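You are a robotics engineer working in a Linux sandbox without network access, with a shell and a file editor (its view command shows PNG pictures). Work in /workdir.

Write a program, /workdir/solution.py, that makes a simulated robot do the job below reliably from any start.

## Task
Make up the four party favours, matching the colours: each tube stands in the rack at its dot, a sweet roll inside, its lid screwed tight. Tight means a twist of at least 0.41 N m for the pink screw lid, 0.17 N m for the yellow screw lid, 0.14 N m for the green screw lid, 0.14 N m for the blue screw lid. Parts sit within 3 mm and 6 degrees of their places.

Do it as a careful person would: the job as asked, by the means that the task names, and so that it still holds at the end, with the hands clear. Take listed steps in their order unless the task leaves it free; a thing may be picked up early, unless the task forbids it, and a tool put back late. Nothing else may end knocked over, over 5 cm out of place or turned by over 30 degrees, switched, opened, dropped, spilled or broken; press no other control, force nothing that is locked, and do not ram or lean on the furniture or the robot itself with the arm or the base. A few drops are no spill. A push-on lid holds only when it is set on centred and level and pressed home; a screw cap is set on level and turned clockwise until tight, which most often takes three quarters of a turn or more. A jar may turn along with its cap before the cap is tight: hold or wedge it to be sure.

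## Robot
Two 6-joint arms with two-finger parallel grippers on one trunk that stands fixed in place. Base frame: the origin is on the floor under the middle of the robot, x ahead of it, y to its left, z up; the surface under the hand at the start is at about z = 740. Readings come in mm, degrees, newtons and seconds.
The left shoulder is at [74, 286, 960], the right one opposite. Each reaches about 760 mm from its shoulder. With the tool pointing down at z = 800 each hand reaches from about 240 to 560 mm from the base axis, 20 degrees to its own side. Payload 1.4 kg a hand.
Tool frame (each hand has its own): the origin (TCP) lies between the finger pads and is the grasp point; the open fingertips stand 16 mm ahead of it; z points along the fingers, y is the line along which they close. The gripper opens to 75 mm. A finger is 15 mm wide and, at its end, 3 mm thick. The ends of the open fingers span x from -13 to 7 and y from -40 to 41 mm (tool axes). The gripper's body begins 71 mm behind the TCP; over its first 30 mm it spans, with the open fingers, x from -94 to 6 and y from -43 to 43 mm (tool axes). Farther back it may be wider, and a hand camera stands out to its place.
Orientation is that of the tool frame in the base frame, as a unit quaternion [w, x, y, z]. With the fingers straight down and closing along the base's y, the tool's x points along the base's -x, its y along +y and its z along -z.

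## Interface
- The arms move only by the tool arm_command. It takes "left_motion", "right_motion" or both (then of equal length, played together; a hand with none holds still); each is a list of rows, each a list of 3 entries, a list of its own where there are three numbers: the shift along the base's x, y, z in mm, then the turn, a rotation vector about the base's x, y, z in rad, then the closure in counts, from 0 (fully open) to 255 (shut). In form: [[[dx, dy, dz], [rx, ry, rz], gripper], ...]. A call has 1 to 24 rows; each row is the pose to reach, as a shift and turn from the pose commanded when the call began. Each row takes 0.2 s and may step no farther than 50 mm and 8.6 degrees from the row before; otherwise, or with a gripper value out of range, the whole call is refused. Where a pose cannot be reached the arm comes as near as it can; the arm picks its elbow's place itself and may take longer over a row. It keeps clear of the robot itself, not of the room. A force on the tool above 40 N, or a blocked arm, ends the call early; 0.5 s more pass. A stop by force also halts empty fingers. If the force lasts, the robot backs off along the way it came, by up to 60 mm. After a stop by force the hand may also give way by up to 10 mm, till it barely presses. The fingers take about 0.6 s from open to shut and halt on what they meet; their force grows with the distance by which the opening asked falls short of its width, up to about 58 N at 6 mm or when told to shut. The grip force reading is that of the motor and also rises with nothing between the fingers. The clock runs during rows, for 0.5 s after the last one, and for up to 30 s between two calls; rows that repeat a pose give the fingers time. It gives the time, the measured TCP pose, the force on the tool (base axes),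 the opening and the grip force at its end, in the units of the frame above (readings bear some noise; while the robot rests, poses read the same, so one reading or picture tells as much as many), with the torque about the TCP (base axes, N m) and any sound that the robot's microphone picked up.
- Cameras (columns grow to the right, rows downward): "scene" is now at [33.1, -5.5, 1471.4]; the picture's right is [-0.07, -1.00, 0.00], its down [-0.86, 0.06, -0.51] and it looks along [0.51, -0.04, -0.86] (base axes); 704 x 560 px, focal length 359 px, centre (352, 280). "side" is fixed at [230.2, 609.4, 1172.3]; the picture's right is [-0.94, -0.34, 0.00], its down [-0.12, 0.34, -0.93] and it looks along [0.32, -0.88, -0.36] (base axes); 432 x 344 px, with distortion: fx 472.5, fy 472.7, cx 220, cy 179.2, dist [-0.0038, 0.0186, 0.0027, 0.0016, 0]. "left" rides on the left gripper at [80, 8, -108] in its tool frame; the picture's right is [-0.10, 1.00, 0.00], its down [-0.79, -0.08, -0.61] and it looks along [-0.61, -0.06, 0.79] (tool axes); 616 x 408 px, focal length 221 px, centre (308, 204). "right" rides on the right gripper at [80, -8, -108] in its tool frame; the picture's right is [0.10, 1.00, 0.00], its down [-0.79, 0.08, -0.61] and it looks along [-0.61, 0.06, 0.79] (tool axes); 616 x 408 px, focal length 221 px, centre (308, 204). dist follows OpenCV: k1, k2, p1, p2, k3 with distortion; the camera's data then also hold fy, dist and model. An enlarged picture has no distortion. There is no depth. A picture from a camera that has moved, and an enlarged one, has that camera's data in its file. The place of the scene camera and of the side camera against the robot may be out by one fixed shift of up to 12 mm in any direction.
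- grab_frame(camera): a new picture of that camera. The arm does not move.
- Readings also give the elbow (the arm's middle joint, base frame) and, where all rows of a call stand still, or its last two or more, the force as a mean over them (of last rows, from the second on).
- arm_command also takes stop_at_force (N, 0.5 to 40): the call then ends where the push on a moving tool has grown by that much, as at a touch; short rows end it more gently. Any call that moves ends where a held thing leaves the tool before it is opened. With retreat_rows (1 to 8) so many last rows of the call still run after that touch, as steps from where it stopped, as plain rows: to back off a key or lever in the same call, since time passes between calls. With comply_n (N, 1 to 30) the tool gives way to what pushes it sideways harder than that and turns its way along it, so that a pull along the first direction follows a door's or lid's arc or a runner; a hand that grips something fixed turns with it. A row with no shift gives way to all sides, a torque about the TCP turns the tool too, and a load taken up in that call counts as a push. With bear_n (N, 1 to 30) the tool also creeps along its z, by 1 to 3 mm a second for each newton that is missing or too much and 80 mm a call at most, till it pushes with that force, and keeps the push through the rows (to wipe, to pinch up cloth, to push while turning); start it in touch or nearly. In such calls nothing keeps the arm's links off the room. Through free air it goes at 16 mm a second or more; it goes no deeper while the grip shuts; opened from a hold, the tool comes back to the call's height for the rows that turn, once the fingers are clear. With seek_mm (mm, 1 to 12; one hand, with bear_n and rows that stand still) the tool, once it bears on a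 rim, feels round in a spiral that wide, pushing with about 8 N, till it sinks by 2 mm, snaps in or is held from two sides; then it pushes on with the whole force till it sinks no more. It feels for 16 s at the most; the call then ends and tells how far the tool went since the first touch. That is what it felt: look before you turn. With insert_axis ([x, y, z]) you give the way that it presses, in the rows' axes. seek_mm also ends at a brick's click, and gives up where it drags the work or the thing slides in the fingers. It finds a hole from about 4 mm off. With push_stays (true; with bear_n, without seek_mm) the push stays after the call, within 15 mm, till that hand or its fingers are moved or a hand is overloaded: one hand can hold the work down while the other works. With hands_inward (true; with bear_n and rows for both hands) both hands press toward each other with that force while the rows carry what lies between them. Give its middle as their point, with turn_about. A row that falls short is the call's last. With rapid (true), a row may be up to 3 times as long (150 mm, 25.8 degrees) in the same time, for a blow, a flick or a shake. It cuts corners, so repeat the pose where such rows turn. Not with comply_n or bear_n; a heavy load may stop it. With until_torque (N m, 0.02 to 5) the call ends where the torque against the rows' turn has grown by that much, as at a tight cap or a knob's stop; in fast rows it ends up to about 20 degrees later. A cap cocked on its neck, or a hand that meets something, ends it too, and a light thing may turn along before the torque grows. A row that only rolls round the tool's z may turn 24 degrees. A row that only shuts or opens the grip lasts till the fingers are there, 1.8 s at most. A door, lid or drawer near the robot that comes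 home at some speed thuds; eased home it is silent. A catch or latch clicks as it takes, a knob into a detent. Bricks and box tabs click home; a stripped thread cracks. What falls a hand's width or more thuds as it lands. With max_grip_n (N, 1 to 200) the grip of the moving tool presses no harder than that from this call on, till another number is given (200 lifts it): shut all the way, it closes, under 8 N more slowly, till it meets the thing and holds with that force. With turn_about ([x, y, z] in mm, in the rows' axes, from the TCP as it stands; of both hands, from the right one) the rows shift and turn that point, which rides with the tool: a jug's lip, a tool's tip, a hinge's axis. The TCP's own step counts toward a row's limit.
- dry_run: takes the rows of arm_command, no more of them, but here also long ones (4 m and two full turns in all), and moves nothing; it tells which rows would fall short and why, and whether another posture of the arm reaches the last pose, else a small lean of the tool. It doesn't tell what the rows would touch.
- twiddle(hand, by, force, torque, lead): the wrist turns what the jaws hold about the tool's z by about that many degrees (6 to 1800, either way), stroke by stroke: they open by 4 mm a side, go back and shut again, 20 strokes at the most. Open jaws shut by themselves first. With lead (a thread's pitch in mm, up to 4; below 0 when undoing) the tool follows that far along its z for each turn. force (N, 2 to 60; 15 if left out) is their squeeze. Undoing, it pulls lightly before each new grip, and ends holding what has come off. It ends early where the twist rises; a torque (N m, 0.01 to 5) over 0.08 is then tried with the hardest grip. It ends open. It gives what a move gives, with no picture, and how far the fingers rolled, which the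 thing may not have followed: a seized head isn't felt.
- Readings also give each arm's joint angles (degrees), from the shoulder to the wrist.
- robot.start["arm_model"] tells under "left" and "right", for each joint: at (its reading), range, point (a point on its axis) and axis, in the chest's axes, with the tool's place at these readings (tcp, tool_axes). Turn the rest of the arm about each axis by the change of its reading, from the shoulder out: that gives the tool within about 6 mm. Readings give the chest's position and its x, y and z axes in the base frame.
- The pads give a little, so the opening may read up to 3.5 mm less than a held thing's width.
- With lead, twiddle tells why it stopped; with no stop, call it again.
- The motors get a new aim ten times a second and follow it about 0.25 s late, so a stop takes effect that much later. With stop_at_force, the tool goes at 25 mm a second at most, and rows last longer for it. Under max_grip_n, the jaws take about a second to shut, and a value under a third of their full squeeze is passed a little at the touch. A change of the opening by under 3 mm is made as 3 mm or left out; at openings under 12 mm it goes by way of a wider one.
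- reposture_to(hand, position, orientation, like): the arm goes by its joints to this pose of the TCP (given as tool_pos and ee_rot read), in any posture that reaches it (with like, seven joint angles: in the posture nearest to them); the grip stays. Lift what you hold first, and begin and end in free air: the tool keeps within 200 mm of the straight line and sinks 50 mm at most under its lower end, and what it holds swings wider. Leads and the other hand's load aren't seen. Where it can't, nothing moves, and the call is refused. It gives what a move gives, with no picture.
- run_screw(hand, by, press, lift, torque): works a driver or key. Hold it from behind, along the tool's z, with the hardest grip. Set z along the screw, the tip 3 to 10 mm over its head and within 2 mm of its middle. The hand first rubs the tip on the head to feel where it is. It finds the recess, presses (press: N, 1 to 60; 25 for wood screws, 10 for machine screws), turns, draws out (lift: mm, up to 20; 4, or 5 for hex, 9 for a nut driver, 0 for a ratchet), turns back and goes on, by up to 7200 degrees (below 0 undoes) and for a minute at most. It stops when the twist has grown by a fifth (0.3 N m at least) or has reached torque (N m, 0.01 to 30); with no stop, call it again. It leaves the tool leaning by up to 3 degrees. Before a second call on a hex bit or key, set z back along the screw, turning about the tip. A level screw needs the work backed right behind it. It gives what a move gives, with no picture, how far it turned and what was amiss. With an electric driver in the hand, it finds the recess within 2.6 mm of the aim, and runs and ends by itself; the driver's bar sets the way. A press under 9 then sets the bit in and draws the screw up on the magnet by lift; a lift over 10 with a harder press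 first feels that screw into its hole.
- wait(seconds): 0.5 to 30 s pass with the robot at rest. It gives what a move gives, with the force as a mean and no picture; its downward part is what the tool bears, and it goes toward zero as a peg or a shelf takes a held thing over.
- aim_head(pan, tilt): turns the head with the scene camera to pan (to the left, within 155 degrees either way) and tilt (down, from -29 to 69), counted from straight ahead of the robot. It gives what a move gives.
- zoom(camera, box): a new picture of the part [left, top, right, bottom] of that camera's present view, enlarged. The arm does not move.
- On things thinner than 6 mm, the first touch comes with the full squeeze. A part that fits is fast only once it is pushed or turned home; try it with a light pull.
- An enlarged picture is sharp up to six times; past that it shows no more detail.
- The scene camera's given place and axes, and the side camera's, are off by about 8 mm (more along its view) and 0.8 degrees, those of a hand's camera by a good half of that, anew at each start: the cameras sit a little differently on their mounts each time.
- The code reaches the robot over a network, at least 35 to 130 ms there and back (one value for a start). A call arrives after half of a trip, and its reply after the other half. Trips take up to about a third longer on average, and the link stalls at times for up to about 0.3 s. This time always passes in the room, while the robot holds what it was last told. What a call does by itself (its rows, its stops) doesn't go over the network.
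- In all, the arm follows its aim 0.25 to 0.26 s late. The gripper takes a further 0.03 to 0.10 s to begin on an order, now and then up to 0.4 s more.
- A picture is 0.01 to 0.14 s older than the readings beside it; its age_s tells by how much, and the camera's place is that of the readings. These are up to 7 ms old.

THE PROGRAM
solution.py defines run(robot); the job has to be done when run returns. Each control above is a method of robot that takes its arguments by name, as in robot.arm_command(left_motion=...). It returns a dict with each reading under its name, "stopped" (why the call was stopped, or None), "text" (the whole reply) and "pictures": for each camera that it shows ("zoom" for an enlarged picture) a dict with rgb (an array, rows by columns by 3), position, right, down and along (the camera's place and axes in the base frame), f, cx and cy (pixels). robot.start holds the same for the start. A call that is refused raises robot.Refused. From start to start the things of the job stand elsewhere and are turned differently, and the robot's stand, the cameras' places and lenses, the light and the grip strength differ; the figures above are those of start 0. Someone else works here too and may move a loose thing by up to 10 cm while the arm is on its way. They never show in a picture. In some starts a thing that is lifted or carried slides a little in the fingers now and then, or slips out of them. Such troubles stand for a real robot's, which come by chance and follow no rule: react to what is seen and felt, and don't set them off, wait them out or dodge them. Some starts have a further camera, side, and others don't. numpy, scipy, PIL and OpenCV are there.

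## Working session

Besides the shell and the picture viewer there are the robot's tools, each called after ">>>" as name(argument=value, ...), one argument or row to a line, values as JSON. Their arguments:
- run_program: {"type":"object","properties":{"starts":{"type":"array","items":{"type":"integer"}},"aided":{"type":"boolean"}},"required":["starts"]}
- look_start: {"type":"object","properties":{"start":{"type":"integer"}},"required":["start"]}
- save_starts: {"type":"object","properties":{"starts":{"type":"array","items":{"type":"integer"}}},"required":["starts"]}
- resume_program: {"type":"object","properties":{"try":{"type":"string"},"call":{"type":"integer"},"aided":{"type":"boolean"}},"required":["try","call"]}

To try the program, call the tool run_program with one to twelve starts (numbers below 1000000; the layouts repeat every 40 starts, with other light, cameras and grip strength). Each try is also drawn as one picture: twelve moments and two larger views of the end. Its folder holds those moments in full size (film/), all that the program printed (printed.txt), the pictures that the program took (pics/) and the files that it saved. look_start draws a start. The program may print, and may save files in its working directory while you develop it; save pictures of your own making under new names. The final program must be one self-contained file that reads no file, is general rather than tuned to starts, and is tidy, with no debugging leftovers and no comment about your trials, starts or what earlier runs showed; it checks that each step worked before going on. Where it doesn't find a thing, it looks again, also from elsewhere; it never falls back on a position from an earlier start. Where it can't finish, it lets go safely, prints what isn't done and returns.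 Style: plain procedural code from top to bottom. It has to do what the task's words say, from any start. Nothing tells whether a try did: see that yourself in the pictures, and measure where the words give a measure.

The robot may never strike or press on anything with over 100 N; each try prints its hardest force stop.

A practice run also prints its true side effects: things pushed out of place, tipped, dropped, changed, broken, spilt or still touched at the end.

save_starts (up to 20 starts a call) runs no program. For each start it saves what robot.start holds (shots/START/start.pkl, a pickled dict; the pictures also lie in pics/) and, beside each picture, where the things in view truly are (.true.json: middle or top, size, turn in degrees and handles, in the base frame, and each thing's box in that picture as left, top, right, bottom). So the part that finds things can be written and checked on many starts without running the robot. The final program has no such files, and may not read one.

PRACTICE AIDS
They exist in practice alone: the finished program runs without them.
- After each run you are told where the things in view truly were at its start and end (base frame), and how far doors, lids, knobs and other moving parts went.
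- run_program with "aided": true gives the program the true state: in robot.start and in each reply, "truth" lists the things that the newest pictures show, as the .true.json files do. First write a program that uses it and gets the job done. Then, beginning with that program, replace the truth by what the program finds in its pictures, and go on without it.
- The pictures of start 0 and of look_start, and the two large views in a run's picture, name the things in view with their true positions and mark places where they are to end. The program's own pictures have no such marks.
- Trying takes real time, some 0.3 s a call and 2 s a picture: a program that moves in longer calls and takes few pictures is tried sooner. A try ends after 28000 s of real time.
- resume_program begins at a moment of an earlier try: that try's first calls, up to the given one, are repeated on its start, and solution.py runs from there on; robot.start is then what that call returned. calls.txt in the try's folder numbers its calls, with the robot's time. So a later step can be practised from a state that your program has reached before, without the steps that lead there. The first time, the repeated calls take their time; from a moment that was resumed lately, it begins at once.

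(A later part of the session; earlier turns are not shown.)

View /workdir/dev/m.png

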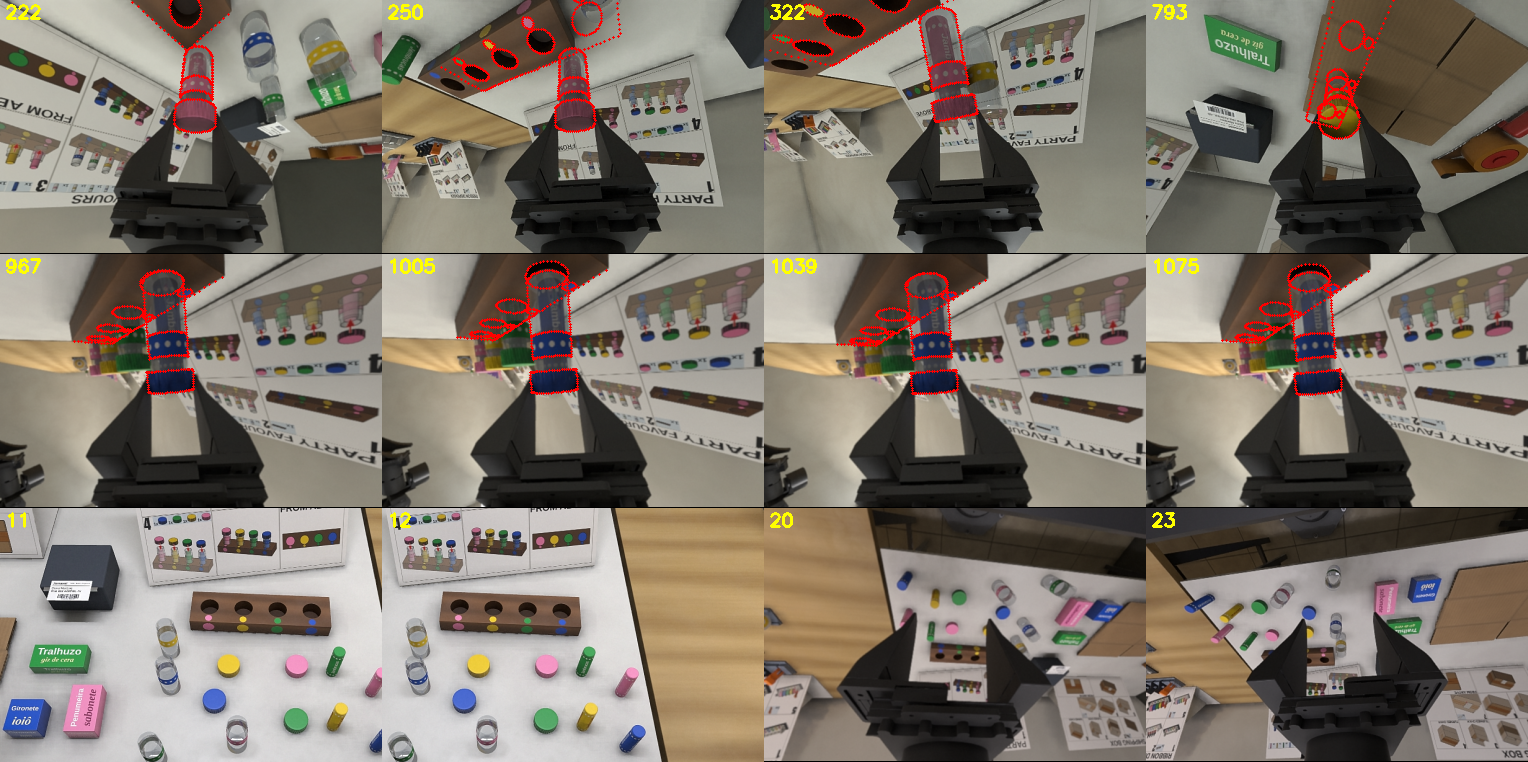

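```bash
cd /workdir; wc -l src/*.py; cat src/p1_model.py
```

```text
   85 src/dbg.py
  158 src/p1_model.py
  309 src/p2_vision.py
  126 src/p3_map.py
  252 src/p4_plan.py
  279 src/p5_motion.py
  403 src/p6_job.py
 1612 total
"""Make up four party favours.

Each tube is filled and closed on the table, tightened in the air between the two hands and then
stood in the rack. The scene camera maps the table; the hand cameras guide every grasp and placing.
Lengths are in mm, angles in degrees. A thing is a dict: kind, colour, foot (middle of its
underside) and frame (its axes as columns, z along the thing).
"""
import contextlib
import itertools
import math

import cv2
import numpy as np
from scipy.optimize import linear_sum_assignment
from scipy.spatial.transform import Rotation

# ---------------------------------------------------------------- the job and its parts

COLOURS = ('pink', 'yellow', 'green', 'blue')
TIGHT = {'pink': 0.41, 'yellow': 0.17, 'green': 0.14, 'blue': 0.14}
# The loose things of one colour at first, once the roll is in, and once the lid is on.
STAGES = (('lid', 'roll', 'tube'), ('lid', 'filled'), ('capped',))
TABLE = 740.0
UP = np.array([0.0, 0.0, 1.0])

# Cylinders: radius, lower end, upper end, and the radius of a closed end's face.
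BAND = (17.2, 46.0, 64.0, 0.0)
LID = (20.65, 0.5, 17.5, 20.2)
ROLL = (10.6, 0.5, 75.3, 10.25)
WALL = (17.0, 3.3, 46.0, 0.0)
TUBE_FLOOR = 4.0
LID_SEAT = 76.0
LID_REST = 80.0
# Radius and height of the whole thing, and the height and force at which it is gripped.
BULK = {'lid': (20.5, 18), 'roll': (10.5, 76), 'tube': (17, 90), 'filled': (17, 90), 'capped': (20.5, 96)}
GRIP = {'lid': (11, 42), 'roll': (69, 15), 'tube': (70, 30), 'filled': (70, 30), 'capped': (87, 40)}
HOLD_HEIGHT = 20.0
RACK_HALF = np.array([134.4, 35.7])
RACK_TOP = 34.0
HOLES = (-99.0, -33.0, 33.0, 99.0)
HOLE_RADIUS = 17.7
HOLE_FLOOR = 8.0
DOT_OFFSET = -26.8
DOT_RADIUS = 6.6
# Middle and half width of each colour's hue, and its least saturation.
HUES = {'pink': (332, 26, 0.17), 'yellow': (52, 13, 0.42), 'green': (128, 36, 0.17), 'blue': (224, 22, 0.30),
        'brown': (20, 19, 0.25)}

# ---------------------------------------------------------------- geometry of the robot

SIDE = {'left': 1, 'right': -1}
# The elbow is kept well short of straight, where the arm is weak and its readings are poor.
JOINT_LOW = np.array([-148, -88, 36, -88, 2, -118.0])
JOINT_HIGH = np.array([173, 118, 170, 88, 178, 118.0])
JOINT_MIDDLE = np.array([20, 35, 80, 35, 90, 0.0])
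WRIST = np.array([44, 0, 166.4])
CAMERA = np.array([80.0, 0.0, -108.0])
# The trunk's front upper edge (x, z), and balls in the tool frame that must stay clear of it.
TRUNK = np.array([142.0, 829.0])
BALLS = np.array([[86, 0, -115, 55], [-44, 0, -166, 100], [-44, 0, -80, 128]])
DOWN = np.diag([-1.0, 1.0, -1.0])
PINCH = np.array([0.0, 0.0, 8.0])
# What sets the readings apart from the map. For each arm: every joint's zero, the change of that over
# 60 degrees, and a shift; for both: the shift of the map. First their likely sizes, then their values.
ERROR_SIZES = np.array(([0.5, 0.4, 0.4, 2, 2, 2] + [0.4] * 6 + [5] * 3) * 2 + [18, 18])
ERRORS = np.zeros(len(ERROR_SIZES))


def unit(v):
    return np.asarray(v, float) / np.linalg.norm(v)


def turn(axis, angle):
    return Rotation.from_rotvec(unit(axis) * math.radians(angle)).as_matrix()


def onto(a, b):
    """The least rotation that lays the unit vector a onto b."""
    axis = np.cross(a, b)
    return turn(axis + [1e-12, 0, 0], math.degrees(math.atan2(np.linalg.norm(axis), a @ b)))


def angle_between(a, b):
    return math.degrees(math.atan2(np.linalg.norm(np.cross(a, b)), a @ b))


def heading(v):
    return math.degrees(math.atan2(v[1], v[0]))


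def attitude(yaw, tilt):
    """Tool axes with the fingers leaning from straight down by tilt, towards yaw."""
    return turn(UP, yaw) @ turn([0, 1, 0], -tilt) @ DOWN


def shoulder(hand):
    return np.array([60.0, 300.0 * SIDE[hand], 960.0])


def joints(hand, p, R):
    """The six joint angles for a tool pose; beyond the arm's length the elbow is straight."""
    wrist = p - R @ WRIST - shoulder(hand)
    azimuth = math.atan2(wrist[1], wrist[0])
    c, s = math.cos(azimuth), math.sin(azimuth)
    M = np.array([[c, s, 0], [-s, c, 0], [0, 0, 1]]) @ R
    pitch = math.atan2(-M[2, 2], M[0, 2])
    swing = math.asin(min(max(M[1, 2], -1), 1))
    roll = math.atan2(M[1, 0], M[1, 1])
    out = math.hypot(wrist[0], wrist[1]) - 20 - 74 * math.cos(pitch)
    high = wrist[2] + 74 * math.sin(pitch)
    upper, fore = 264.0, math.hypot(245, 60)
    span = min(max(math.hypot(out, high), 100), upper + fore - 0.01)
    lift = math.pi / 2 - math.atan2(high, out) - math.acos((upper ** 2 + span ** 2 - fore ** 2) / (2 * upper * span))
    elbow = math.pi - math.acos((upper ** 2 + fore ** 2 - span ** 2) / (2 * upper * fore)) + math.atan2(60, 245)
    side = SIDE[hand]
    return np.degrees([-side * azimuth, lift, elbow, pitch - lift - elbow + math.pi / 2,
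                       math.pi / 2 + side * swing, -side * roll])


def error_effects(hand, p, R, lever=0.0):
    """How each of the errors shifts a point that rides with the tool, and how it turns it, in rad."""
    q, wrist = joints(hand, p, R), p - R @ WRIST
    out = unit((wrist - shoulder(hand)) * [1, 1, 0])
    across = np.array([-out[1], out[0], 0])
    pitched = unit(R[:, 2] - (R[:, 2] @ across) * across)
    hinge = shoulder(hand) + 20 * out
    elbow = hinge + 264 * (math.cos(math.radians(q[1])) * UP + math.sin(math.radians(q[1])) * out)
    pivots = np.array([shoulder(hand), hinge, elbow, wrist - 74 * pitched, wrist, wrist])
    axes = np.radians([UP, across, across, across, pitched[2] * out - (pitched @ out) * UP, R[:, 2]])
    turns = np.hstack([np.cross(axes, p + lever - pivots), axes]).T
    own = np.hstack([turns, turns * (q - JOINT_MIDDLE) / 60, np.eye(6, 3)])
    return np.hstack([own * (hand == 'left'), own * (hand == 'right'), np.eye(6, 2)])


def on_map(hand, p, R):
    """The pose on the map at which a hand is when it reads this pose."""
    error = error_effects(hand, p, R) @ ERRORS
    return p + error[:3], Rotation.from_rotvec(error[3:]).as_matrix() @ R


def as_read(hand, p, R, rounds=3):
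    """The pose that a hand reads when it is at this pose on the map."""
    read = p, R
    for _ in range(rounds):
        error = error_effects(hand, *read) @ ERRORS
        read = p - error[:3], Rotation.from_rotvec(-error[3:]).as_matrix() @ R
    return read


def reachable(hand, p, R, spare=0.0):
    """Whether the arm reaches the pose with spare mm of reach, and some of each joint's range, left over."""
    p, R = as_read(hand, p, R, 1)
    outward = unit((p - shoulder(hand)) * [1, 1, 0])
    for q in (joints(hand, p, R), joints(hand, p + spare * outward, R)):
        if (q < JOINT_LOW + spare / 4).any() or (q > JOINT_HIGH - spare / 4).any():
            return False
    beyond = np.maximum((p + BALLS[:, :3] @ R.T)[:, ::2] - TRUNK, 0)
    return (np.hypot(*beyond.T) > BALLS[:, 3] + spare * 0.7).all()
```

```bash
cd /workdir; cat src/p2_vision.py
```

```text
# ---------------------------------------------------------------- finding things in a picture

def thing_at(kind, colour, foot, frame=np.eye(3)):
    return {'kind': kind, 'colour': colour, 'foot': np.asarray(foot, float), 'frame': frame, 'lid': LID_SEAT}


def upright(thing):
    return thing['frame'][2, 2] > 0.8


def lying(kind, colour, yaw, place=np.zeros(2)):
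    """A thing on its side with its middle over a place, pointing towards yaw."""
    frame = turn(UP, yaw) @ turn([0, 1, 0], 87.5 if kind == 'capped' else 90)
    radius, height = BULK[kind]
    return thing_at(kind, colour, [*place[:2], TABLE + radius - 1.5 * (kind == 'capped')] - frame[:, 2] * height / 2, frame)


def point_on(thing, height):
    return thing['foot'] + height * thing['frame'][:, 2]


def cylinders(thing):
    """The coloured cylinders of a thing; the first gives its place."""
    inside = (ROLL[0], ROLL[1] + TUBE_FLOOR, ROLL[2] + TUBE_FLOOR, ROLL[3])
    lid = (LID[0], thing['lid'] + LID[1], thing['lid'] + LID[2], LID[3])
    return {'lid': [LID], 'roll': [ROLL], 'tube': [BAND], 'filled': [BAND, inside],
            'capped': [BAND, lid, inside]}[thing['kind']]


def middle(thing):
    return point_on(thing, RACK_TOP if thing['kind'] == 'rack' else sum(cylinders(thing)[0][1:3]) / 2)


def body_points(thing):
    """Points on the outside of a thing."""
    radius, height = BULK[thing['kind']]
    ring = [(radius * math.cos(a), radius * math.sin(a)) for a in np.arange(10) * math.pi / 5]
    return thing['foot'] + np.array([(x, y, z) for x, y in ring for z in np.linspace(0, height, 4)]) @ thing['frame'].T


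def end_for_end(thing):
    """A lying thing turned round about its coloured middle."""
    spin = turn(UP, 180)
    return {**thing, 'foot': middle(thing) + spin @ (thing['foot'] - middle(thing)), 'frame': spin @ thing['frame']}


def project(cam, points):
    d = np.asarray(points, float) - cam['position']
    depth = np.maximum(d @ cam['along'], 1.0)
    return np.stack([cam['f'] * (d @ cam['right']) / depth + cam['cx'] - 0.5,
                     cam['f'] * (d @ cam['down']) / depth + cam['cy'] - 0.5], -1)


def ray(cam, pixel):
    return (cam['along'] + cam['right'] * (pixel[0] + 0.5 - cam['cx']) / cam['f']
            + cam['down'] * (pixel[1] + 0.5 - cam['cy']) / cam['f'])


def on_level(cam, direction, z):
    return cam['position'] + direction * (z - cam['position'][2]) / direction[2]


def pixels_per_mm(cam, point):
    return cam['f'] / max((point - cam['position']) @ cam['along'], 30.0)


def develop(cam):
    """The picture with its white set right, and how strongly each pixel shows each colour."""
    rgb = cam['rgb'].astype(np.float32)
    low, high = rgb.min(2), rgb.max(2)
    pale = high - low <= max(0.25, np.percentile((high - low) / (high + 1), 10)) * high
    pale &= low >= np.percentile(low[pale], 70)
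    image = cv2.GaussianBlur(rgb * (200 / np.maximum(np.median(rgb[pale], 0), 1)), (0, 0), 0.8)
    h, s, v = cv2.split(cv2.cvtColor(image / 200, cv2.COLOR_RGB2HSV))
    cam = {**cam, 'image': image, 'saturation': s, 'value': v, 'shown': np.ones_like(v)}
    for colour, (hue, span, least) in HUES.items():
        cam[colour] = (np.clip((span - np.abs((h - hue + 180) % 360 - 180)) / 4, 0, 1)
                       * np.clip((s - least) / 0.1 + 0.5, 0, 1) * np.clip((v - 0.12) / 0.08, 0, 1))
    cam['brown'] *= np.clip((0.72 - v) / 0.1, 0, 1)
    return cam


def sample(image, pixels):
    pixels = np.asarray(pixels, np.float32)
    return cv2.remap(image, pixels[..., 0], pixels[..., 1], cv2.INTER_LINEAR, borderMode=cv2.BORDER_REPLICATE)


def cylinder_edges(eye, foot, axis, cylinder, n=28):
    """Points on a cylinder's visible edges, with each edge's direction and outward side."""
    radius, low, high, face = cylinder
    height = (eye - foot) @ axis
    towards = unit(eye - foot - height * axis + 1e-6)
    limit = math.acos(min(radius / max((eye - foot) @ towards, 1e-6), 1.0))
    rows = []
    for level, sign in ((low, -1), (high, 1)):
        if face and (height - level) * sign > 0:
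            rows += [(a, face, level, 0, 0) for a in np.linspace(limit, 2 * math.pi - limit, n + 2)[1:-1]]
        else:
            rows += [(a, radius, level, sign, 0) for a in np.linspace(-limit, limit, n + 2)[1:-1]]
    for side in (-1, 1):
        levels = np.linspace(low, high, 2 + (n // 4 if high - low < 30 else n * 2 // 3))[1:-1]
        rows += [(side * limit, radius, level, 0, 1) for level in levels]
    angle, radius, level, sign, straight = np.array(rows).T[:, :, None]
    radial = np.cos(angle) * towards + np.sin(angle) * np.cross(axis, towards)
    return (foot + radius * radial + level * axis, np.where(straight, axis, np.cross(axis, radial)),
            np.where(sign, sign * axis, radial))


def rack_circles(rack):
    """Points round the rack's holes and dots, with the outward direction at each."""
    circles = []
    for x, (y, radius, n) in itertools.product(HOLES, ((0, HOLE_RADIUS, 40), (DOT_OFFSET, DOT_RADIUS, 16))):
        angle = np.arange(n) * 2 * math.pi / n
        radial = np.stack([np.cos(angle), np.sin(angle), np.zeros(n)], 1) @ rack['frame'].T
        circles.append((rack['foot'] + rack['frame'] @ [x, y, RACK_TOP] + radius * radial, radial))
    return circles


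def rack_edges(eye, rack, fine):
    """The same for the rack; a fine fit leaves out its foot, which lies in shadow."""
    eye = (eye - rack['foot']) @ rack['frame']
    rows = []
    for k, sign in itertools.product((0, 1), (-1, 1)):
        out, along = sign * np.eye(3)[k], np.eye(3)[1 - k]
        facing = eye @ out > RACK_HALF[k]
        if not (fine and facing):
            for t in np.arange(3 - RACK_HALF[1 - k], RACK_HALF[1 - k], 6):
                rows.append((out * RACK_HALF[k] + t * along + (not facing) * RACK_TOP * UP, along, -UP if facing else out))
    points, along, out = np.array(rows).transpose(1, 0, 2) @ rack['frame'].T
    return [(points + rack['foot'], along, out)] + [
        (rim, np.cross(rack['frame'][:, 2], radial), -radial) for rim, radial in rack_circles(rack)]


def thing_edges(eye, thing, fine):
    """All edges of a thing, and which of them bound its colour; the clear wall serves a fine fit only."""
    if thing['kind'] == 'rack':
        edges = rack_edges(eye, thing, fine)
    else:
        parts = cylinders(thing)[:2 if thing['kind'] == 'capped' else 1]
        edges = [cylinder_edges(eye, thing['foot'], thing['frame'][:, 2], part) for part in parts]
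    coloured = sum(len(edge[0]) for edge in edges)
    if fine and thing['kind'] in ('tube', 'filled', 'capped'):
        wall = cylinder_edges(eye, thing['foot'], thing['frame'][:, 2], WALL)
        edges.append([column[wall[2] @ thing['frame'][:, 2] < 0.5] for column in wall])
    points, along, out = (np.vstack(column) for column in zip(*edges))
    return points, along, out, np.arange(len(points)) < coloured


def hull(cam, points):
    return cv2.convexHull(project(cam, points).astype(np.float32))[:, 0]


def silhouette(cam, thing):
    """Polygons that cover the thing's coloured parts in the picture."""
    if thing['kind'] == 'rack':
        corners = np.array(list(itertools.product((-1, 1), (-1, 1), (0, 1)))) * [*RACK_HALF, RACK_TOP]
        return [hull(cam, thing['foot'] + corners @ thing['frame'].T)]
    polygons = []
    for part in cylinders(thing):
        points = cylinder_edges(cam['position'], thing['foot'], thing['frame'][:, 2], part, 12)[0]
        polygons.append(hull(cam, points) if part[3] else project(cam, np.vstack([points[:12], points[23:11:-1]])))
    return polygons


def paint(shape, polygons):
    canvas = np.zeros(shape, np.uint8)
    for polygon in polygons:
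        cv2.fillPoly(canvas, [np.round(polygon * 8).astype(np.int32)], 1, shift=3)
    return canvas


def hide(cam, *bodies):
    """The picture with what lies behind these sets of points marked as not shown."""
    return {**cam, 'shown': cam['shown'] * (1 - paint(cam['shown'].shape, [hull(cam, points) for points in bodies]))}


def spots(cam, thing, within):
    """Slide the thing's silhouette over its colour; yields the thing where it matches, with the match, best first.

    That is done in a view that faces the thing squarely, or the rack's top."""
    flat, sight = thing['kind'] == 'rack', middle(thing) - cam['position']
    along = -thing['frame'][:, 2] if flat else unit(sight)
    right = unit(cam['right'] - (cam['right'] @ along) * along)
    scale = 0.5 if flat else 1.0
    view = {'position': cam['position'], 'along': along, 'right': right, 'down': np.cross(along, right),
            'f': scale * sight @ along, 'cx': 0.5, 'cy': 0.5}
    polygons = silhouette(view, thing)
    rim, far = int(4 * scale), int(within * scale) + 1
    corner = np.floor(np.vstack(polygons).min(0)) - rim - 1
    w, h = np.minimum(np.vstack(polygons).max(0) - corner + rim + 2, 500).astype(int)
    inside = paint((h, w), [polygon - corner for polygon in polygons])
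    if 'dots' in thing:
        inside &= 1 - paint((h, w), [project(view, points) - corner for points, _ in rack_circles(thing)])
    ring = cv2.dilate(inside, np.ones((2 * rim + 1, 2 * rim + 1), np.uint8)) - inside
    grid = np.stack(np.meshgrid(np.arange(-far, w + far), np.arange(-far, h + far)), -1) + corner
    pixels = project(cam, cam['position'] + view['f'] * along + grid @ [right, view['down']]).astype(np.float32)
    shown, coloured = (cv2.remap(layer, pixels, None, cv2.INTER_LINEAR) for layer in (cam['shown'], cam[thing['colour']]))
    shares = []
    for area in (inside.astype(np.float32), ring.astype(np.float32)):
        in_view = cv2.matchTemplate(shown, area, cv2.TM_CCORR)
        least = max(0.6 * in_view[far, far], 0.08 * area.sum() + 1)
        shares.append(cv2.matchTemplate(coloured * shown, area, cv2.TM_CCORR) / np.maximum(in_view, least))
    matches = shares[0] - shares[1]
    while True:
        _, match, _, at = cv2.minMaxLoc(matches)
        yield {**thing, 'foot': thing['foot'] + (np.array(at) - far) @ [right, view['down']] / scale}, match
        cv2.circle(matches, at, 7, -1, -1)


def spot(cam, thing, within):
    return next(spots(cam, thing, within))


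def recolour(cam, thing):
    """The picture with the thing's colour told anew: by what lies inside its silhouette and what lies round it."""
    inside = paint(cam['shown'].shape, silhouette(cam, thing))
    depth = cv2.distanceTransform(inside, cv2.DIST_L2, 3) - cv2.distanceTransform(1 - inside, cv2.DIST_L2, 3)
    depth /= pixels_per_mm(cam, middle(thing))
    code = np.minimum(1.5 * np.sqrt(cam['image']), 31).astype(int) @ [1024, 32, 1]
    own, around = (np.bincount(code[area], cam['shown'][area], 32768)[code] / max(area.sum(), 1)
                   for area in (depth > 1, (depth < -1.5) & (depth > -7)))
    likeness = (own + 0.002 * cam[thing['colour']]) / (own + around + 0.002)
    return {**cam, thing['colour']: cv2.GaussianBlur(likeness.astype(np.float32), (0, 0), 0.8)}


def edge_offsets(image, pixels, normals, reach):
    """How far along each normal the strongest edge lies, and its strength; of a mask, only where it ends."""
    t = np.arange(-reach - 1, reach + 1.01, 0.5)
    profile = sample(image, pixels[:, None] + t[None, :, None] * normals[:, None])
    fall = profile[:, :-2] - profile[:, 2:]
    slope = np.linalg.norm(fall, axis=2) / 40 if image.ndim == 3 else np.maximum(fall, 0) * 3
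    t = t[1:-1]
    k = np.clip((slope * np.exp(-0.5 * (t / reach) ** 2)).argmax(1), 1, len(t) - 2)
    before, peak, after = (slope[np.arange(len(k)), k + j] for j in (-1, 0, 1))
    offset = t[k] + 0.5 * np.clip(0.5 * (before - after) / np.minimum(before - 2 * peak + after, -1e-6), -1, 1)
    return offset, np.where(np.abs(offset) < reach - 0.3, np.minimum(peak, 1), 0)


def fit_edges(cam, mask, model, x, prior, noise, reaches):
    """Parameters that lay a model's edges on the picture's, and the share of edges then found.

    The model gives a view and edges for its parameters; it is led in on the mask, then set on the picture."""
    size = np.array(mask.shape[::-1])
    for reach, fine in [(r, False) for r in reaches] + [(r, True) for r in (4, 3, 2.5, 2, 2)]:
        view, points, along, out, coloured = model(x, fine)
        pixels = project(view, points)
        normals = (project(view, points + 0.1 * along) - pixels)[:, ::-1] * [1, -1]
        normals /= np.linalg.norm(normals, axis=1, keepdims=True) + 1e-9
        normals *= np.where(((project(view, points + 0.1 * out) - pixels) * normals).sum(1) < 0, -1, 1)[:, None]
        offset, weight = edge_offsets(cam['image'] if fine else mask, pixels, normals, reach)
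        in_view = ((pixels > 2) & (pixels < size - 3)).all(1) & (sample(cam['shown'], [pixels + 2 * normals])[0] > 0.5)
        weight = weight * in_view * (sample(mask, [pixels - 2.5 * normals])[0] > 0.4 * coloured - 0.01 if fine else 1)
        J = np.zeros((len(pixels), len(x)))
        for j, nudge in enumerate(1e-3 * np.eye(len(x))):
            moved = project(*model(x + nudge, fine)[:2])
            if len(moved) == len(pixels):
                J[:, j] = ((moved - pixels) * normals).sum(1) / 1e-3
        step = np.zeros(len(x))
        for share in (0.6, 0.3, 0.15):
            w = (weight / noise) ** 2 / (1 + ((offset - J @ step) / max(reach * share, 0.35)) ** 2)
            step = np.linalg.solve(J.T @ (w[:, None] * J) + np.diag(prior ** -2.0), J.T @ (w * offset) - x / prior ** 2)
        x = x + step
    found = (weight > 0.15) & (np.abs(offset - J @ step) < 0.9)
    shares = [(found & edges).sum() / max((in_view & edges).sum(), 40) for edges in (coloured, ~coloured)]
    return x, shares[0] * (1 + 0.4 * shares[1])


def fit(cam, thing, doubts=(60, 0.05, 0.05), start=np.zeros(3)):
    """The thing set exactly on its edges, and the fit's quality.

    The doubts tell how far it may be off to the side, in height and in lean; the fit starts from a shift."""
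    pivot = middle(thing)

    def moved(x):
        spin = Rotation.from_rotvec(thing['frame'] @ np.radians(x[3:6])).as_matrix()
        return {**thing, 'foot': pivot + x[:3] + spin @ (thing['foot'] - pivot), 'frame': spin @ thing['frame'],
                'lid': thing['lid'] + x[6]}

    aside, height, lean = doubts
    scale = pixels_per_mm(cam, pivot)
    prior = np.array([aside, aside, height, *np.where(np.abs(thing['frame'][2]) > 0.9, 20, lean), 12])
    reach = max(4.0, (6 if thing['kind'] == 'rack' else 3) * scale)
    x, quality = fit_edges(cam, cam[thing['colour']], lambda x, fine: (cam, *thing_edges(cam['position'], moved(x), fine)),
                           np.append(start, np.zeros(4)), prior, max(1.2, scale / 2), (reach, reach, reach * 0.6 + 1, 4))
    return moved(x), quality


def mounted(hand, p, R, mount):
    """Place and axes of a hand's camera, given how it sits off its nominal place."""
    side = SIDE[hand]
    axes = np.array([[-0.0973 * side, 0.9953, 0], [-0.7870, -0.0770 * side, -0.6121], [-0.6092, -0.0594 * side, 0.7908]])
    right, down, along = axes @ (R @ Rotation.from_rotvec(np.radians(mount[3:])).as_matrix()).T
    return {'position': p + R @ (CAMERA + [0, 7.75 * side, 0] + mount[:3]), 'right': right, 'down': down, 'along': along}


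def fit_mount(hand, cam, gap):
    """How a hand's camera sits on its mount, from the edges of the open fingers, and the fit's quality."""
    lines = [([8, 0, 14.2], [-6.5, 0, 14.9], 5, -1), ([-6.5, 0, 14.9], [-33, 0, -22], 14, -1),
             ([7, 1.4, 16], [7, 6.4, -11], 12, 1), ([7, 6.5, -13], [7, 12, -26], 6, 1)]
    rows = []
    for side, (start, end, n, outer) in itertools.product((-1, 1), lines):
        start, end = (np.array([start, end]) + [0, gap / 2, 0]) * [1, side, 1]
        rows += [(start + t * (end - start), unit(end - start), [0, side * outer, 0]) for t in np.linspace(0, 1, n + 2)[1:-1]]
    edges = (*np.array(rows).transpose(1, 0, 2), np.ones(len(rows), bool))
    dark = np.clip((0.4 - cam['value']) / 0.12, 0, 1)
    return fit_edges(cam, dark, lambda x, fine: ({**cam, **mounted(hand, np.zeros(3), np.eye(3), x)}, *edges),
                     np.zeros(6), np.array([5, 5, 6, 0.1, 0.1, 0.1]), 0.5, (50, 50, 30, 20, 10, 5))
```

```bash
cd /workdir; cat src/p3_map.py
```

```text
# ---------------------------------------------------------------- mapping the table

AREA = np.array([[150.0, -480.0], [790.0, 420.0]])
CELL = 3.0


def patches(cam, colour, least):
    """Direction and size of each patch of a colour that lies on the table and covers so many square mm."""
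    mask = cv2.dilate((cam[colour] > 0.4).astype(np.uint8), np.ones((5, 5)))
    count, _, stats, centres = cv2.connectedComponentsWithStats(mask)
    found = []
    for k in range(1, count):
        point = on_level(cam, ray(cam, centres[k]), TABLE + 30)
        scale = pixels_per_mm(cam, point)
        if (point[:2] > AREA[0]).all() and (point[:2] < AREA[1]).all() and stats[k, 4] > least * scale ** 2:
            found.append((ray(cam, centres[k]), max(stats[k, 2:4]) / scale / 2))
    return found


def best_match(cam, patch, poses):
    """Try a thing in several poses on a patch of its colour; returns the best of them and its match."""
    direction, size = patch
    tries = []
    for thing in poses:
        start = thing['foot'] + on_level(cam, direction, middle(thing)[2]) - middle(thing)
        seen, match = spot(cam, {**thing, 'foot': start}, min(size, 70))
        slide = on_level(cam, middle(seen) - cam['position'], middle(thing)[2]) - middle(seen)
        tries.append(({**seen, 'foot': seen['foot'] + slide}, match))
    return max(tries, key=lambda result: result[1])


def find_rack(cam, known):
    """The rack, with the colour of the dot at each hole; a rack seen before keeps its way round."""
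    poses = [thing_at('rack', 'brown', [0, 0, TABLE], turn(UP, yaw)) for yaw in range(0, 180, 6)]
    rack, match = max((best_match(cam, patch, poses) for patch in patches(cam, 'brown', 6000)),
                      key=lambda result: result[1], default=(None, 0))
    if match < 0.45:
        return known
    ways = [{**rack, 'frame': rack['frame'] @ turn(UP, yaw)} for yaw in (0, 180)]
    if known:
        rack = max(ways, key=lambda way: way['frame'][:, 0] @ known['frame'][:, 0])
        return {**fit(cam, rack)[0], 'dots': known['dots']}
    readings = []
    for way in ways:
        rack = fit(cam, way)[0]
        pixels = project(cam, rack['foot'] + np.array([[x, DOT_OFFSET, RACK_TOP] for x in HOLES]) @ rack['frame'].T)
        shown = np.array([sample(cv2.blur(cam[colour], (3, 3)), [pixels])[0] for colour in COLOURS])
        colours, holes = linear_sum_assignment(-shown)
        readings.append((shown[colours, holes].sum(), {**rack, 'dots': {c: HOLES[k] for c, k in zip(COLOURS, holes)}}))
    dots, rack = max(readings, key=lambda reading: reading[0])
    return rack if dots > 2.3 else None


def candidates(cam, colour, kinds, fallen):
    """What each patch of a colour may be, with how well that is borne out and the pixels it covers."""
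    found = []
    for patch, kind in itertools.product(patches(cam, colour, 200), kinds):
        groups = [[thing_at(kind, colour, [0, 0, TABLE])]]
        if fallen:
            groups.append([lying(kind, colour, yaw) for yaw in range(0, 180 if kind in ('lid', 'roll', 'tube') else 360, 15)])
        for poses in groups:
            thing, match = best_match(cam, patch, poses)
            if match > 0.4:
                ways = [thing, end_for_end(thing)] if kind == 'tube' and not upright(thing) else [thing]
                thing, quality = max((fit(cam, way) for way in ways), key=lambda way: way[1])
                trust = spot(cam, thing, 2)[1] * min(quality, 1)
                if trust > 0.2:
                    found.append({**thing, 'trust': trust, 'covers': paint(cam['shown'].shape, silhouette(cam, thing)) > 0})
    return found


def hole(rack, colour):
    return rack['foot'] + rack['frame'] @ [rack['dots'][colour], 0, HOLE_FLOOR]


def least_trust(parts):
    return min([thing['trust'] for thing in parts.values()] or [0])


def find_parts(cam, colour, rack, stages, fallen):
    """The parts of one colour by kind, at the stage that accounts best for the picture."""
    racked = thing_at('capped', colour, hole(rack, colour))
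    if spot(cam, racked, 12)[1] > 0.5:
        return {'racked': {**racked, 'trust': 1.0}}
    found = candidates(cam, colour, set(sum(stages, ())), fallen)
    best, best_worth = {}, 0.0
    for kinds in stages:
        for parts in itertools.product(*([thing for thing in found if thing['kind'] == kind] for kind in kinds)):
            worth = sum(thing['covers'].sum() * (thing['trust'] - 0.35) for thing in parts)
            worth -= sum((a['covers'] & b['covers']).sum() for a, b in itertools.combinations(parts, 2))
            if worth > best_worth:
                best, best_worth = {thing['kind']: thing for thing in parts}, worth
    return best if fallen or least_trust(best) > 0.45 else find_parts(cam, colour, rack, stages, True)


def all_things(world):
    return [world['rack']] + [thing for parts in world['parts'].values() for thing in parts.values()]


def cells(points):
    """Column and row of points on the maps of the table."""
    return (np.asarray(points)[..., :2] - AREA[0]) / CELL


def map_table(cam, things):
    """Two maps in mm: the distance to anything foreign on the table, and to that or the table's edge."""
    x, y = np.meshgrid(*(np.arange(low, high, CELL) for low, high in AREA.T))
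    pixels = project(cam, np.stack([x, y, np.full_like(x, TABLE)], -1))
    known = np.zeros(cam['value'].shape, np.uint8)
    for thing in things:
        known |= paint(known.shape, silhouette(cam, thing) if thing['kind'] == 'rack' else [hull(cam, body_points(thing))])
    margin = 2 * int(7 * pixels_per_mm(cam, np.array([450, 0, TABLE]))) + 1
    bare = np.maximum((cam['saturation'] < 0.18) & (cam['value'] > 0.55), cv2.dilate(known, np.ones((margin, margin))))
    bare = cv2.remap(bare, *pixels.astype(np.float32).transpose(2, 0, 1), cv2.INTER_NEAREST)
    bare = cv2.morphologyEx(cv2.medianBlur(bare, 3), cv2.MORPH_OPEN, np.ones((3, 3)))
    outline = max(cv2.findContours(bare, cv2.RETR_EXTERNAL, cv2.CHAIN_APPROX_SIMPLE)[0], key=cv2.contourArea)
    top = cv2.fillConvexPoly(np.zeros_like(bare), cv2.convexHull(outline), 1)
    foreign = cv2.erode(top, np.ones((5, 5))) & (1 - bare)
    return [CELL * cv2.distanceTransform(free, cv2.DIST_L2, 5) for free in (1 - foreign, top & bare)]


def map_value(grid, points):
    column, row = np.clip(np.round(cells(points)), 0, np.array(grid.shape[::-1]) - 1).astype(int).T
    return grid[row, column]
```

```bash
cd /workdir; cat src/p4_plan.py
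```

```text
# ---------------------------------------------------------------- planning grasps and paths

FOREIGN_HEIGHT = 75.0
ROOMY = 8.0
# Tilts of the tool against a thing's axis, each with its cost, by whether the thing stands before and after.
TILTS = {(True, True): [(tilt, 0.1 * abs(tilt)) for tilt in (0, 10, 20, 30, 40, 50, 58, 65, -10, -20, -30)],
         (False, True): [(65, 0), (58, 0), (72, 1), (50, 2), (-50, 6), (-40, 7)],
         (False, False): [(90, 0), (-90, 1), (110, 2), (-70, 3), (130, 4), (-50, 5)]}
# Beyond these tilts the hand's camera no longer shows the target under the load.
MOST_TILT = {'roll': 30, 'lid': 50, 'capped': 65}
HOVER = 30.0
OTHER = {'left': 'right', 'right': 'left'}
NO_PLAN = {'worth': -1e9, 'room': -1.0}
CENTRE = np.array([380.0, 0.0, TABLE])
FAILED_GRASPS = []


def box_points(low, high):
    return list(itertools.product(*(np.linspace(a, b, int((b - a) / 14) + 2) for a, b in zip(low, high))))


def hand_points(gap):
    """Points on the fingers, body, wrist and camera, in the tool frame."""
    points = []
    for z, side in itertools.product((16, 8, 0, -10, -20, -30, -40, -52, -62), (-1, 1)):
        back = np.interp(z, [-52, -40, -20, 0, 16], [-90, -57, -35, -17, -6])
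        thick = np.interp(z, [-57, -40, -20, 0, 16], [29, 20, 12, 6, 3])
        points += [(x, side * (gap / 2 + y), z) for x in np.linspace(back, 8, int((8 - back) / 12) + 2) for y in (0, thick)]
    points += box_points((-94, -43, -71), (8, 43, -71)) + box_points((74, -20, -127), (98, 20, -103))
    points += [(x, 0, -85 - x / 4) for x in range(8, 80, 12)] + box_points((5, -45, -200), (15, 45, -140))
    return np.array(points)


def opening(kind, skew=0.0):
    return min(2 * BULK[kind][0] + (16 if kind == 'lid' else 18) + 0.5 * abs(skew), 75)


def name(thing):
    return f"{thing['colour']} {thing['kind']}"


def clearance(world, points, *ignored):
    """The least distance from the points to anything that stands on the table."""
    least = np.hypot(map_value(world['foreign'], points), np.maximum(points[:, 2] - TABLE - FOREIGN_HEIGHT, 0)).min()
    for thing in all_things(world):
        if name(thing) not in [name(other) for other in ignored if other]:
            half, (radius, height) = (RACK_HALF, (0, RACK_TOP)) if thing['kind'] == 'rack' else (0, BULK[thing['kind']])
            local = np.abs((points - point_on(thing, height / 2)) @ thing['frame'])
            aside = np.maximum(np.hypot(*np.maximum(local[:, :2] - half, 0).T) - radius, 0)
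            least = min(least, np.hypot(aside, np.maximum(local[:, 2] - height / 2, 0)).min())
    return least


def grasp_point(thing, R):
    """Where the tool goes to pinch the thing; at a low thing it stays back so that the fingertips clear its base."""
    p = point_on(thing, GRIP[thing['kind']][0]) - R @ PINCH
    tips = p + np.array(list(itertools.product((-6, 8), (0,), (16,)))) @ R.T
    return p + UP * max(0.0, body_points(thing)[:, 2].min() + 3.5 - tips[:, 2].min())


def socket(target, colour):
    """The middle of the opening that takes a thing of this colour, and its axis."""
    if target['kind'] == 'rack':
        return hole(target, colour) + (RACK_TOP - HOLE_FLOOR) * target['frame'][:, 2], target['frame'][:, 2]
    return point_on(target, BULK['tube'][1]), target['frame'][:, 2]


def best_grasp(world, hand, thing, tilt, target=None, skews=(0,)):
    """The best way to grip the thing at this tilt, on the table or in a target: its worth, clearance and tool axes.

    A lying thing may be taken askew: the closing fingers turn it into line."""
    best, focus, rise = (-1e9, -1.0, None), middle(thing), 55.0
    if target:
        mouth = socket(target, thing['colour'])[0]
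        focus, rise = mouth if target['kind'] == 'rack' else middle(target), mouth[2] + HOVER - thing['foot'][2]
    ways = itertools.product(range(0, 360, 12), [0]) if upright(thing) else itertools.product([180 * (tilt < 0)], skews)
    for yaw, skew in ways:
        R = turn(UP, skew) @ thing['frame'] @ attitude(yaw, tilt)
        p = grasp_point(thing, R)
        if reachable(hand, p, R, 10) and reachable(hand, p + rise * UP, R, 10):
            points = hand_points(opening(thing['kind'], skew))
            placed = p + points @ R.T
            if placed[points[:, 2] < -15, 2].min() > TABLE + 12:
                room = clearance(world, placed, thing, target)
                view = clearance(world, np.linspace(p + R @ CAMERA, focus, 12), thing, target)
                q = joints(hand, p, R)
                failures = sum(failed == name(thing) and np.trace(axes.T @ R) > 2.8 for failed, axes in FAILED_GRASPS)
                worth = (min(room, 18) - 0.6 * max(20 - view, 0) - 0.03 * abs(q[5]) - 0.04 * abs(q[4] - 90)
                         - 0.1 * abs(skew) - 4 * failures)
                best = max(best, (worth, room, R), key=lambda grasp: grasp[0])
    return best


def plan_transfer(world, thing, there, target=None):
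    """The hand and the tool's axes at both ends for putting the thing there, with the least clearance."""
    best = NO_PLAN
    ways = [thing, end_for_end(thing)] if thing['kind'] == 'roll' and not upright(thing) else [thing]
    for hand, way, (tilt, cost) in itertools.product(SIDE, ways, TILTS[upright(thing), upright(there)]):
        if 18 - cost > best['worth'] and (not target or 0 <= tilt <= MOST_TILT[thing['kind']]):
            start = best_grasp(world, hand, way, tilt, skews=(0, -15, 15, -30, 30, -45, 45))
            end = best_grasp(world, hand, there, tilt, target) if start[1] >= 0 else start
            worth = min(start[0], end[0]) - cost
            if end[1] >= 0 and worth > best['worth']:
                best = {'worth': worth, 'room': min(start[1], end[1]), 'hand': hand, 'thing': way, 'there': there,
                        'target': target, 'start': start[2], 'end': end[2]}
    return best


def stroke_yaws(hand, foot):
    """The yaws between which a hand above this place screws a lid down."""
    ahead = heading(foot - shoulder(hand))
    return ahead + 88, ahead - 88


def screwing_hand(world, tube):
    """The hand that can best turn a lid on this tube from straight above, if any can."""
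    points = hand_points(opening('capped'))
    for hand in sorted(SIDE, key=lambda hand: np.linalg.norm(tube['foot'] - shoulder(hand))):
        p = tube['foot'] + (GRIP['capped'][0] + PINCH[2]) * UP
        axes = [attitude(yaw, 0) for yaw in np.linspace(*stroke_yaws(hand, p), 9)]
        if (all(reachable(hand, p + 50 * UP, R, 4) for R in axes)
                and clearance(world, np.vstack([p + points @ R.T for R in axes]), tube) > ROOMY):
            return hand
    return None


def free_spots(world, thing, near):
    """Places where the thing could stand, the roomiest and nearest to a point first."""
    spots = []
    for x, y in itertools.product(*(np.arange(low, high, 15.0) for low, high in AREA.T)):
        foot = np.array([x, y, TABLE])
        edge = map_value(world['room'], foot)
        if edge > 36 and x < world['rack']['foot'][0]:
            room = min(clearance(world, foot[None] + 10 * UP, thing), edge + 10)
            if room > 36:
                spots.append((min(room, 70) - 0.06 * np.linalg.norm(foot - near), foot))
    return [foot for _, foot in sorted(spots, key=lambda spot: -spot[0])]


def resting_poses(world, thing, place, standing):
    """The ways in which the thing can stand, or else lie, at a place."""
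    kind, colour = thing['kind'], thing['colour']
    poses = [thing_at(kind, colour, place)] if standing else [lying(kind, colour, yaw, place) for yaw in range(0, 360, 30)]
    return [there for there in poses if clearance(world, body_points(there), thing) > 4]


def changed(world, there):
    """The world as it would be with one thing put elsewhere."""
    colour = there['colour']
    return {**world, 'parts': {**world['parts'], colour: {**world['parts'][colour], there['kind']: there}}}


def plan_move_aside(world, thing, suits, standing=True, spacing=0):
    """A transfer of the thing to a free spot where it suits; spots that don't suit rule out those within the spacing."""
    best, barred = NO_PLAN, [(thing['foot'], 40 * upright(thing))]
    for place in free_spots(world, thing, CENTRE):
        if all(np.linalg.norm(place - other) >= radius for other, radius in barred):
            poses = [there for there in resting_poses(world, thing, place, standing) if suits(changed(world, there), there)]
            best = max([best] + [plan_transfer(world, thing, there) for there in poses], key=lambda plan: plan['worth'])
            if poses or spacing:
                barred.append((place, max(spacing, 40)))
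            if best['room'] >= ROOMY or len(barred) > 7:
                break
    return best


def plan_stand_up(world, thing):
    """Stand a fallen thing up; if it lies badly for that, first lay it where it can be done."""
    def liftable(world, there):
        return any(best_grasp(world, hand, there, 65)[1] > ROOMY for hand in SIDE)

    def suits(world, there):
        return there['kind'] in ('roll', 'lid') or screwing_hand(world, there)

    plan = plan_move_aside(world, thing, suits)
    if plan['room'] < 4:
        plan = max(plan, plan_move_aside(world, thing, liftable, False), key=lambda plan: plan['room'])
    return plan


def plan_meeting(world, hand, favour):
    """Where the other hand can hold the lifted favour from the side, and the yaws left to this hand there."""
    other, points = OTHER[hand], hand_points(60)
    best = None
    for dx, dy, z in itertools.product(range(-120, 121, 30), range(-180, 181, 30), range(855, 950, 15)):
        foot = np.array([favour['foot'][0] + dx, favour['foot'][1] + dy, z])
        cost = z + 0.15 * math.hypot(dx, dy) - 1.5 * min(map_value(world['room'], foot), 80)
        if best and cost >= best['cost']:
            continue
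        ahead = heading(foot - shoulder(other))
        R = attitude(ahead, 86)
        path = [foot + HOLD_HEIGHT * UP - back * R[:, 2] for back in (0, 35, 70)]
        if not all(reachable(other, p, R, 15) for p in path):
            continue
        p = foot + (GRIP['capped'][0] + PINCH[2]) * UP
        yaws = [yaw for yaw in ahead + np.arange(60, -61, -10) if reachable(hand, p + 10 * UP, attitude(yaw, 0), 10)]
        if len(yaws) > 7 and clearance(world, np.vstack([p + points @ R.T for p in path]), favour) > 25:
            best = {'cost': cost, 'foot': foot, 'side': R, 'yaws': (yaws[0], yaws[-1])}
    return best


def sweep(hand, start, end, shares):
    """Poses between two poses, going round the shoulder; the tool's lean is kept apart from its yaw."""
    ends = []
    for p, R in (start, end):
        d = p - shoulder(hand)
        quaternion = Rotation.from_matrix(R @ DOWN).as_quat()
        yaw = math.degrees(2 * math.atan2(quaternion[2], quaternion[3]))
        lean = Rotation.from_matrix(turn(UP, -yaw) @ R @ DOWN).as_rotvec()
        ends.append(np.array([math.hypot(d[0], d[1]), heading(d), d[2], (yaw - heading(d) + 180) % 360 - 180, *lean]))
    poses = []
    for share in shares:
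        radius, azimuth, z, twist, *lean = ends[0] + share * (ends[1] - ends[0])
        poses.append((shoulder(hand) + turn(UP, azimuth) @ [radius, 0, z],
                      turn(UP, azimuth + twist) @ Rotation.from_rotvec(lean).as_matrix() @ DOWN))
    return poses


def raised(hand, pose, z):
    """The pose at a greater height, drawn in and leant outward as far as the arm needs there."""
    p, R = pose
    inward = unit((shoulder(hand) - p) * [1, 1, 0])
    for back in range(0, 160, 5):
        higher = (np.array([p[0], p[1], max(z, p[2])]) + back * inward, turn(np.cross(UP, inward), back / 5) @ R)
        if z <= p[2] or reachable(hand, *higher, 3):
            break
    return higher


def plan_path(world, hand, start, end, points, *ignored):
    """Waypoints up, across and down, as low as leaves good clearance for the points that ride with the tool."""
    def room(pose):
        placed = pose[0] + points @ pose[1].T
        return min(clearance(world, placed, *ignored), placed[:, 2].min() - TABLE + 5)

    ends = [(pose[0], room(pose)) for pose in (start, end)]
    best = (-1e9, [end])
    for z in np.arange(min(start[0][2], end[0][2]), 1041, 20):
        way = [start, raised(hand, start, z), raised(hand, end, z), end]
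        margin = 0.0
        for a, b in zip(way, way[1:]):
            steps = int(np.linalg.norm(b[0] - a[0]) / 20 + Rotation.from_matrix(b[1] @ a[1].T).magnitude() * 6) + 2
            for p, R in sweep(hand, a, b, np.linspace(0, 1, steps)[1:]):
                needed = min([25] + [gap - 3 + 0.4 * np.linalg.norm((p - at)[:2]) for at, gap in ends])
                margin = min(margin, room((p, R)) - needed - 5 * (not reachable(hand, p, R)))
        if margin > best[0]:
            best = (margin, way[1:])
        if margin >= 0:
            break
    return best[1]
```

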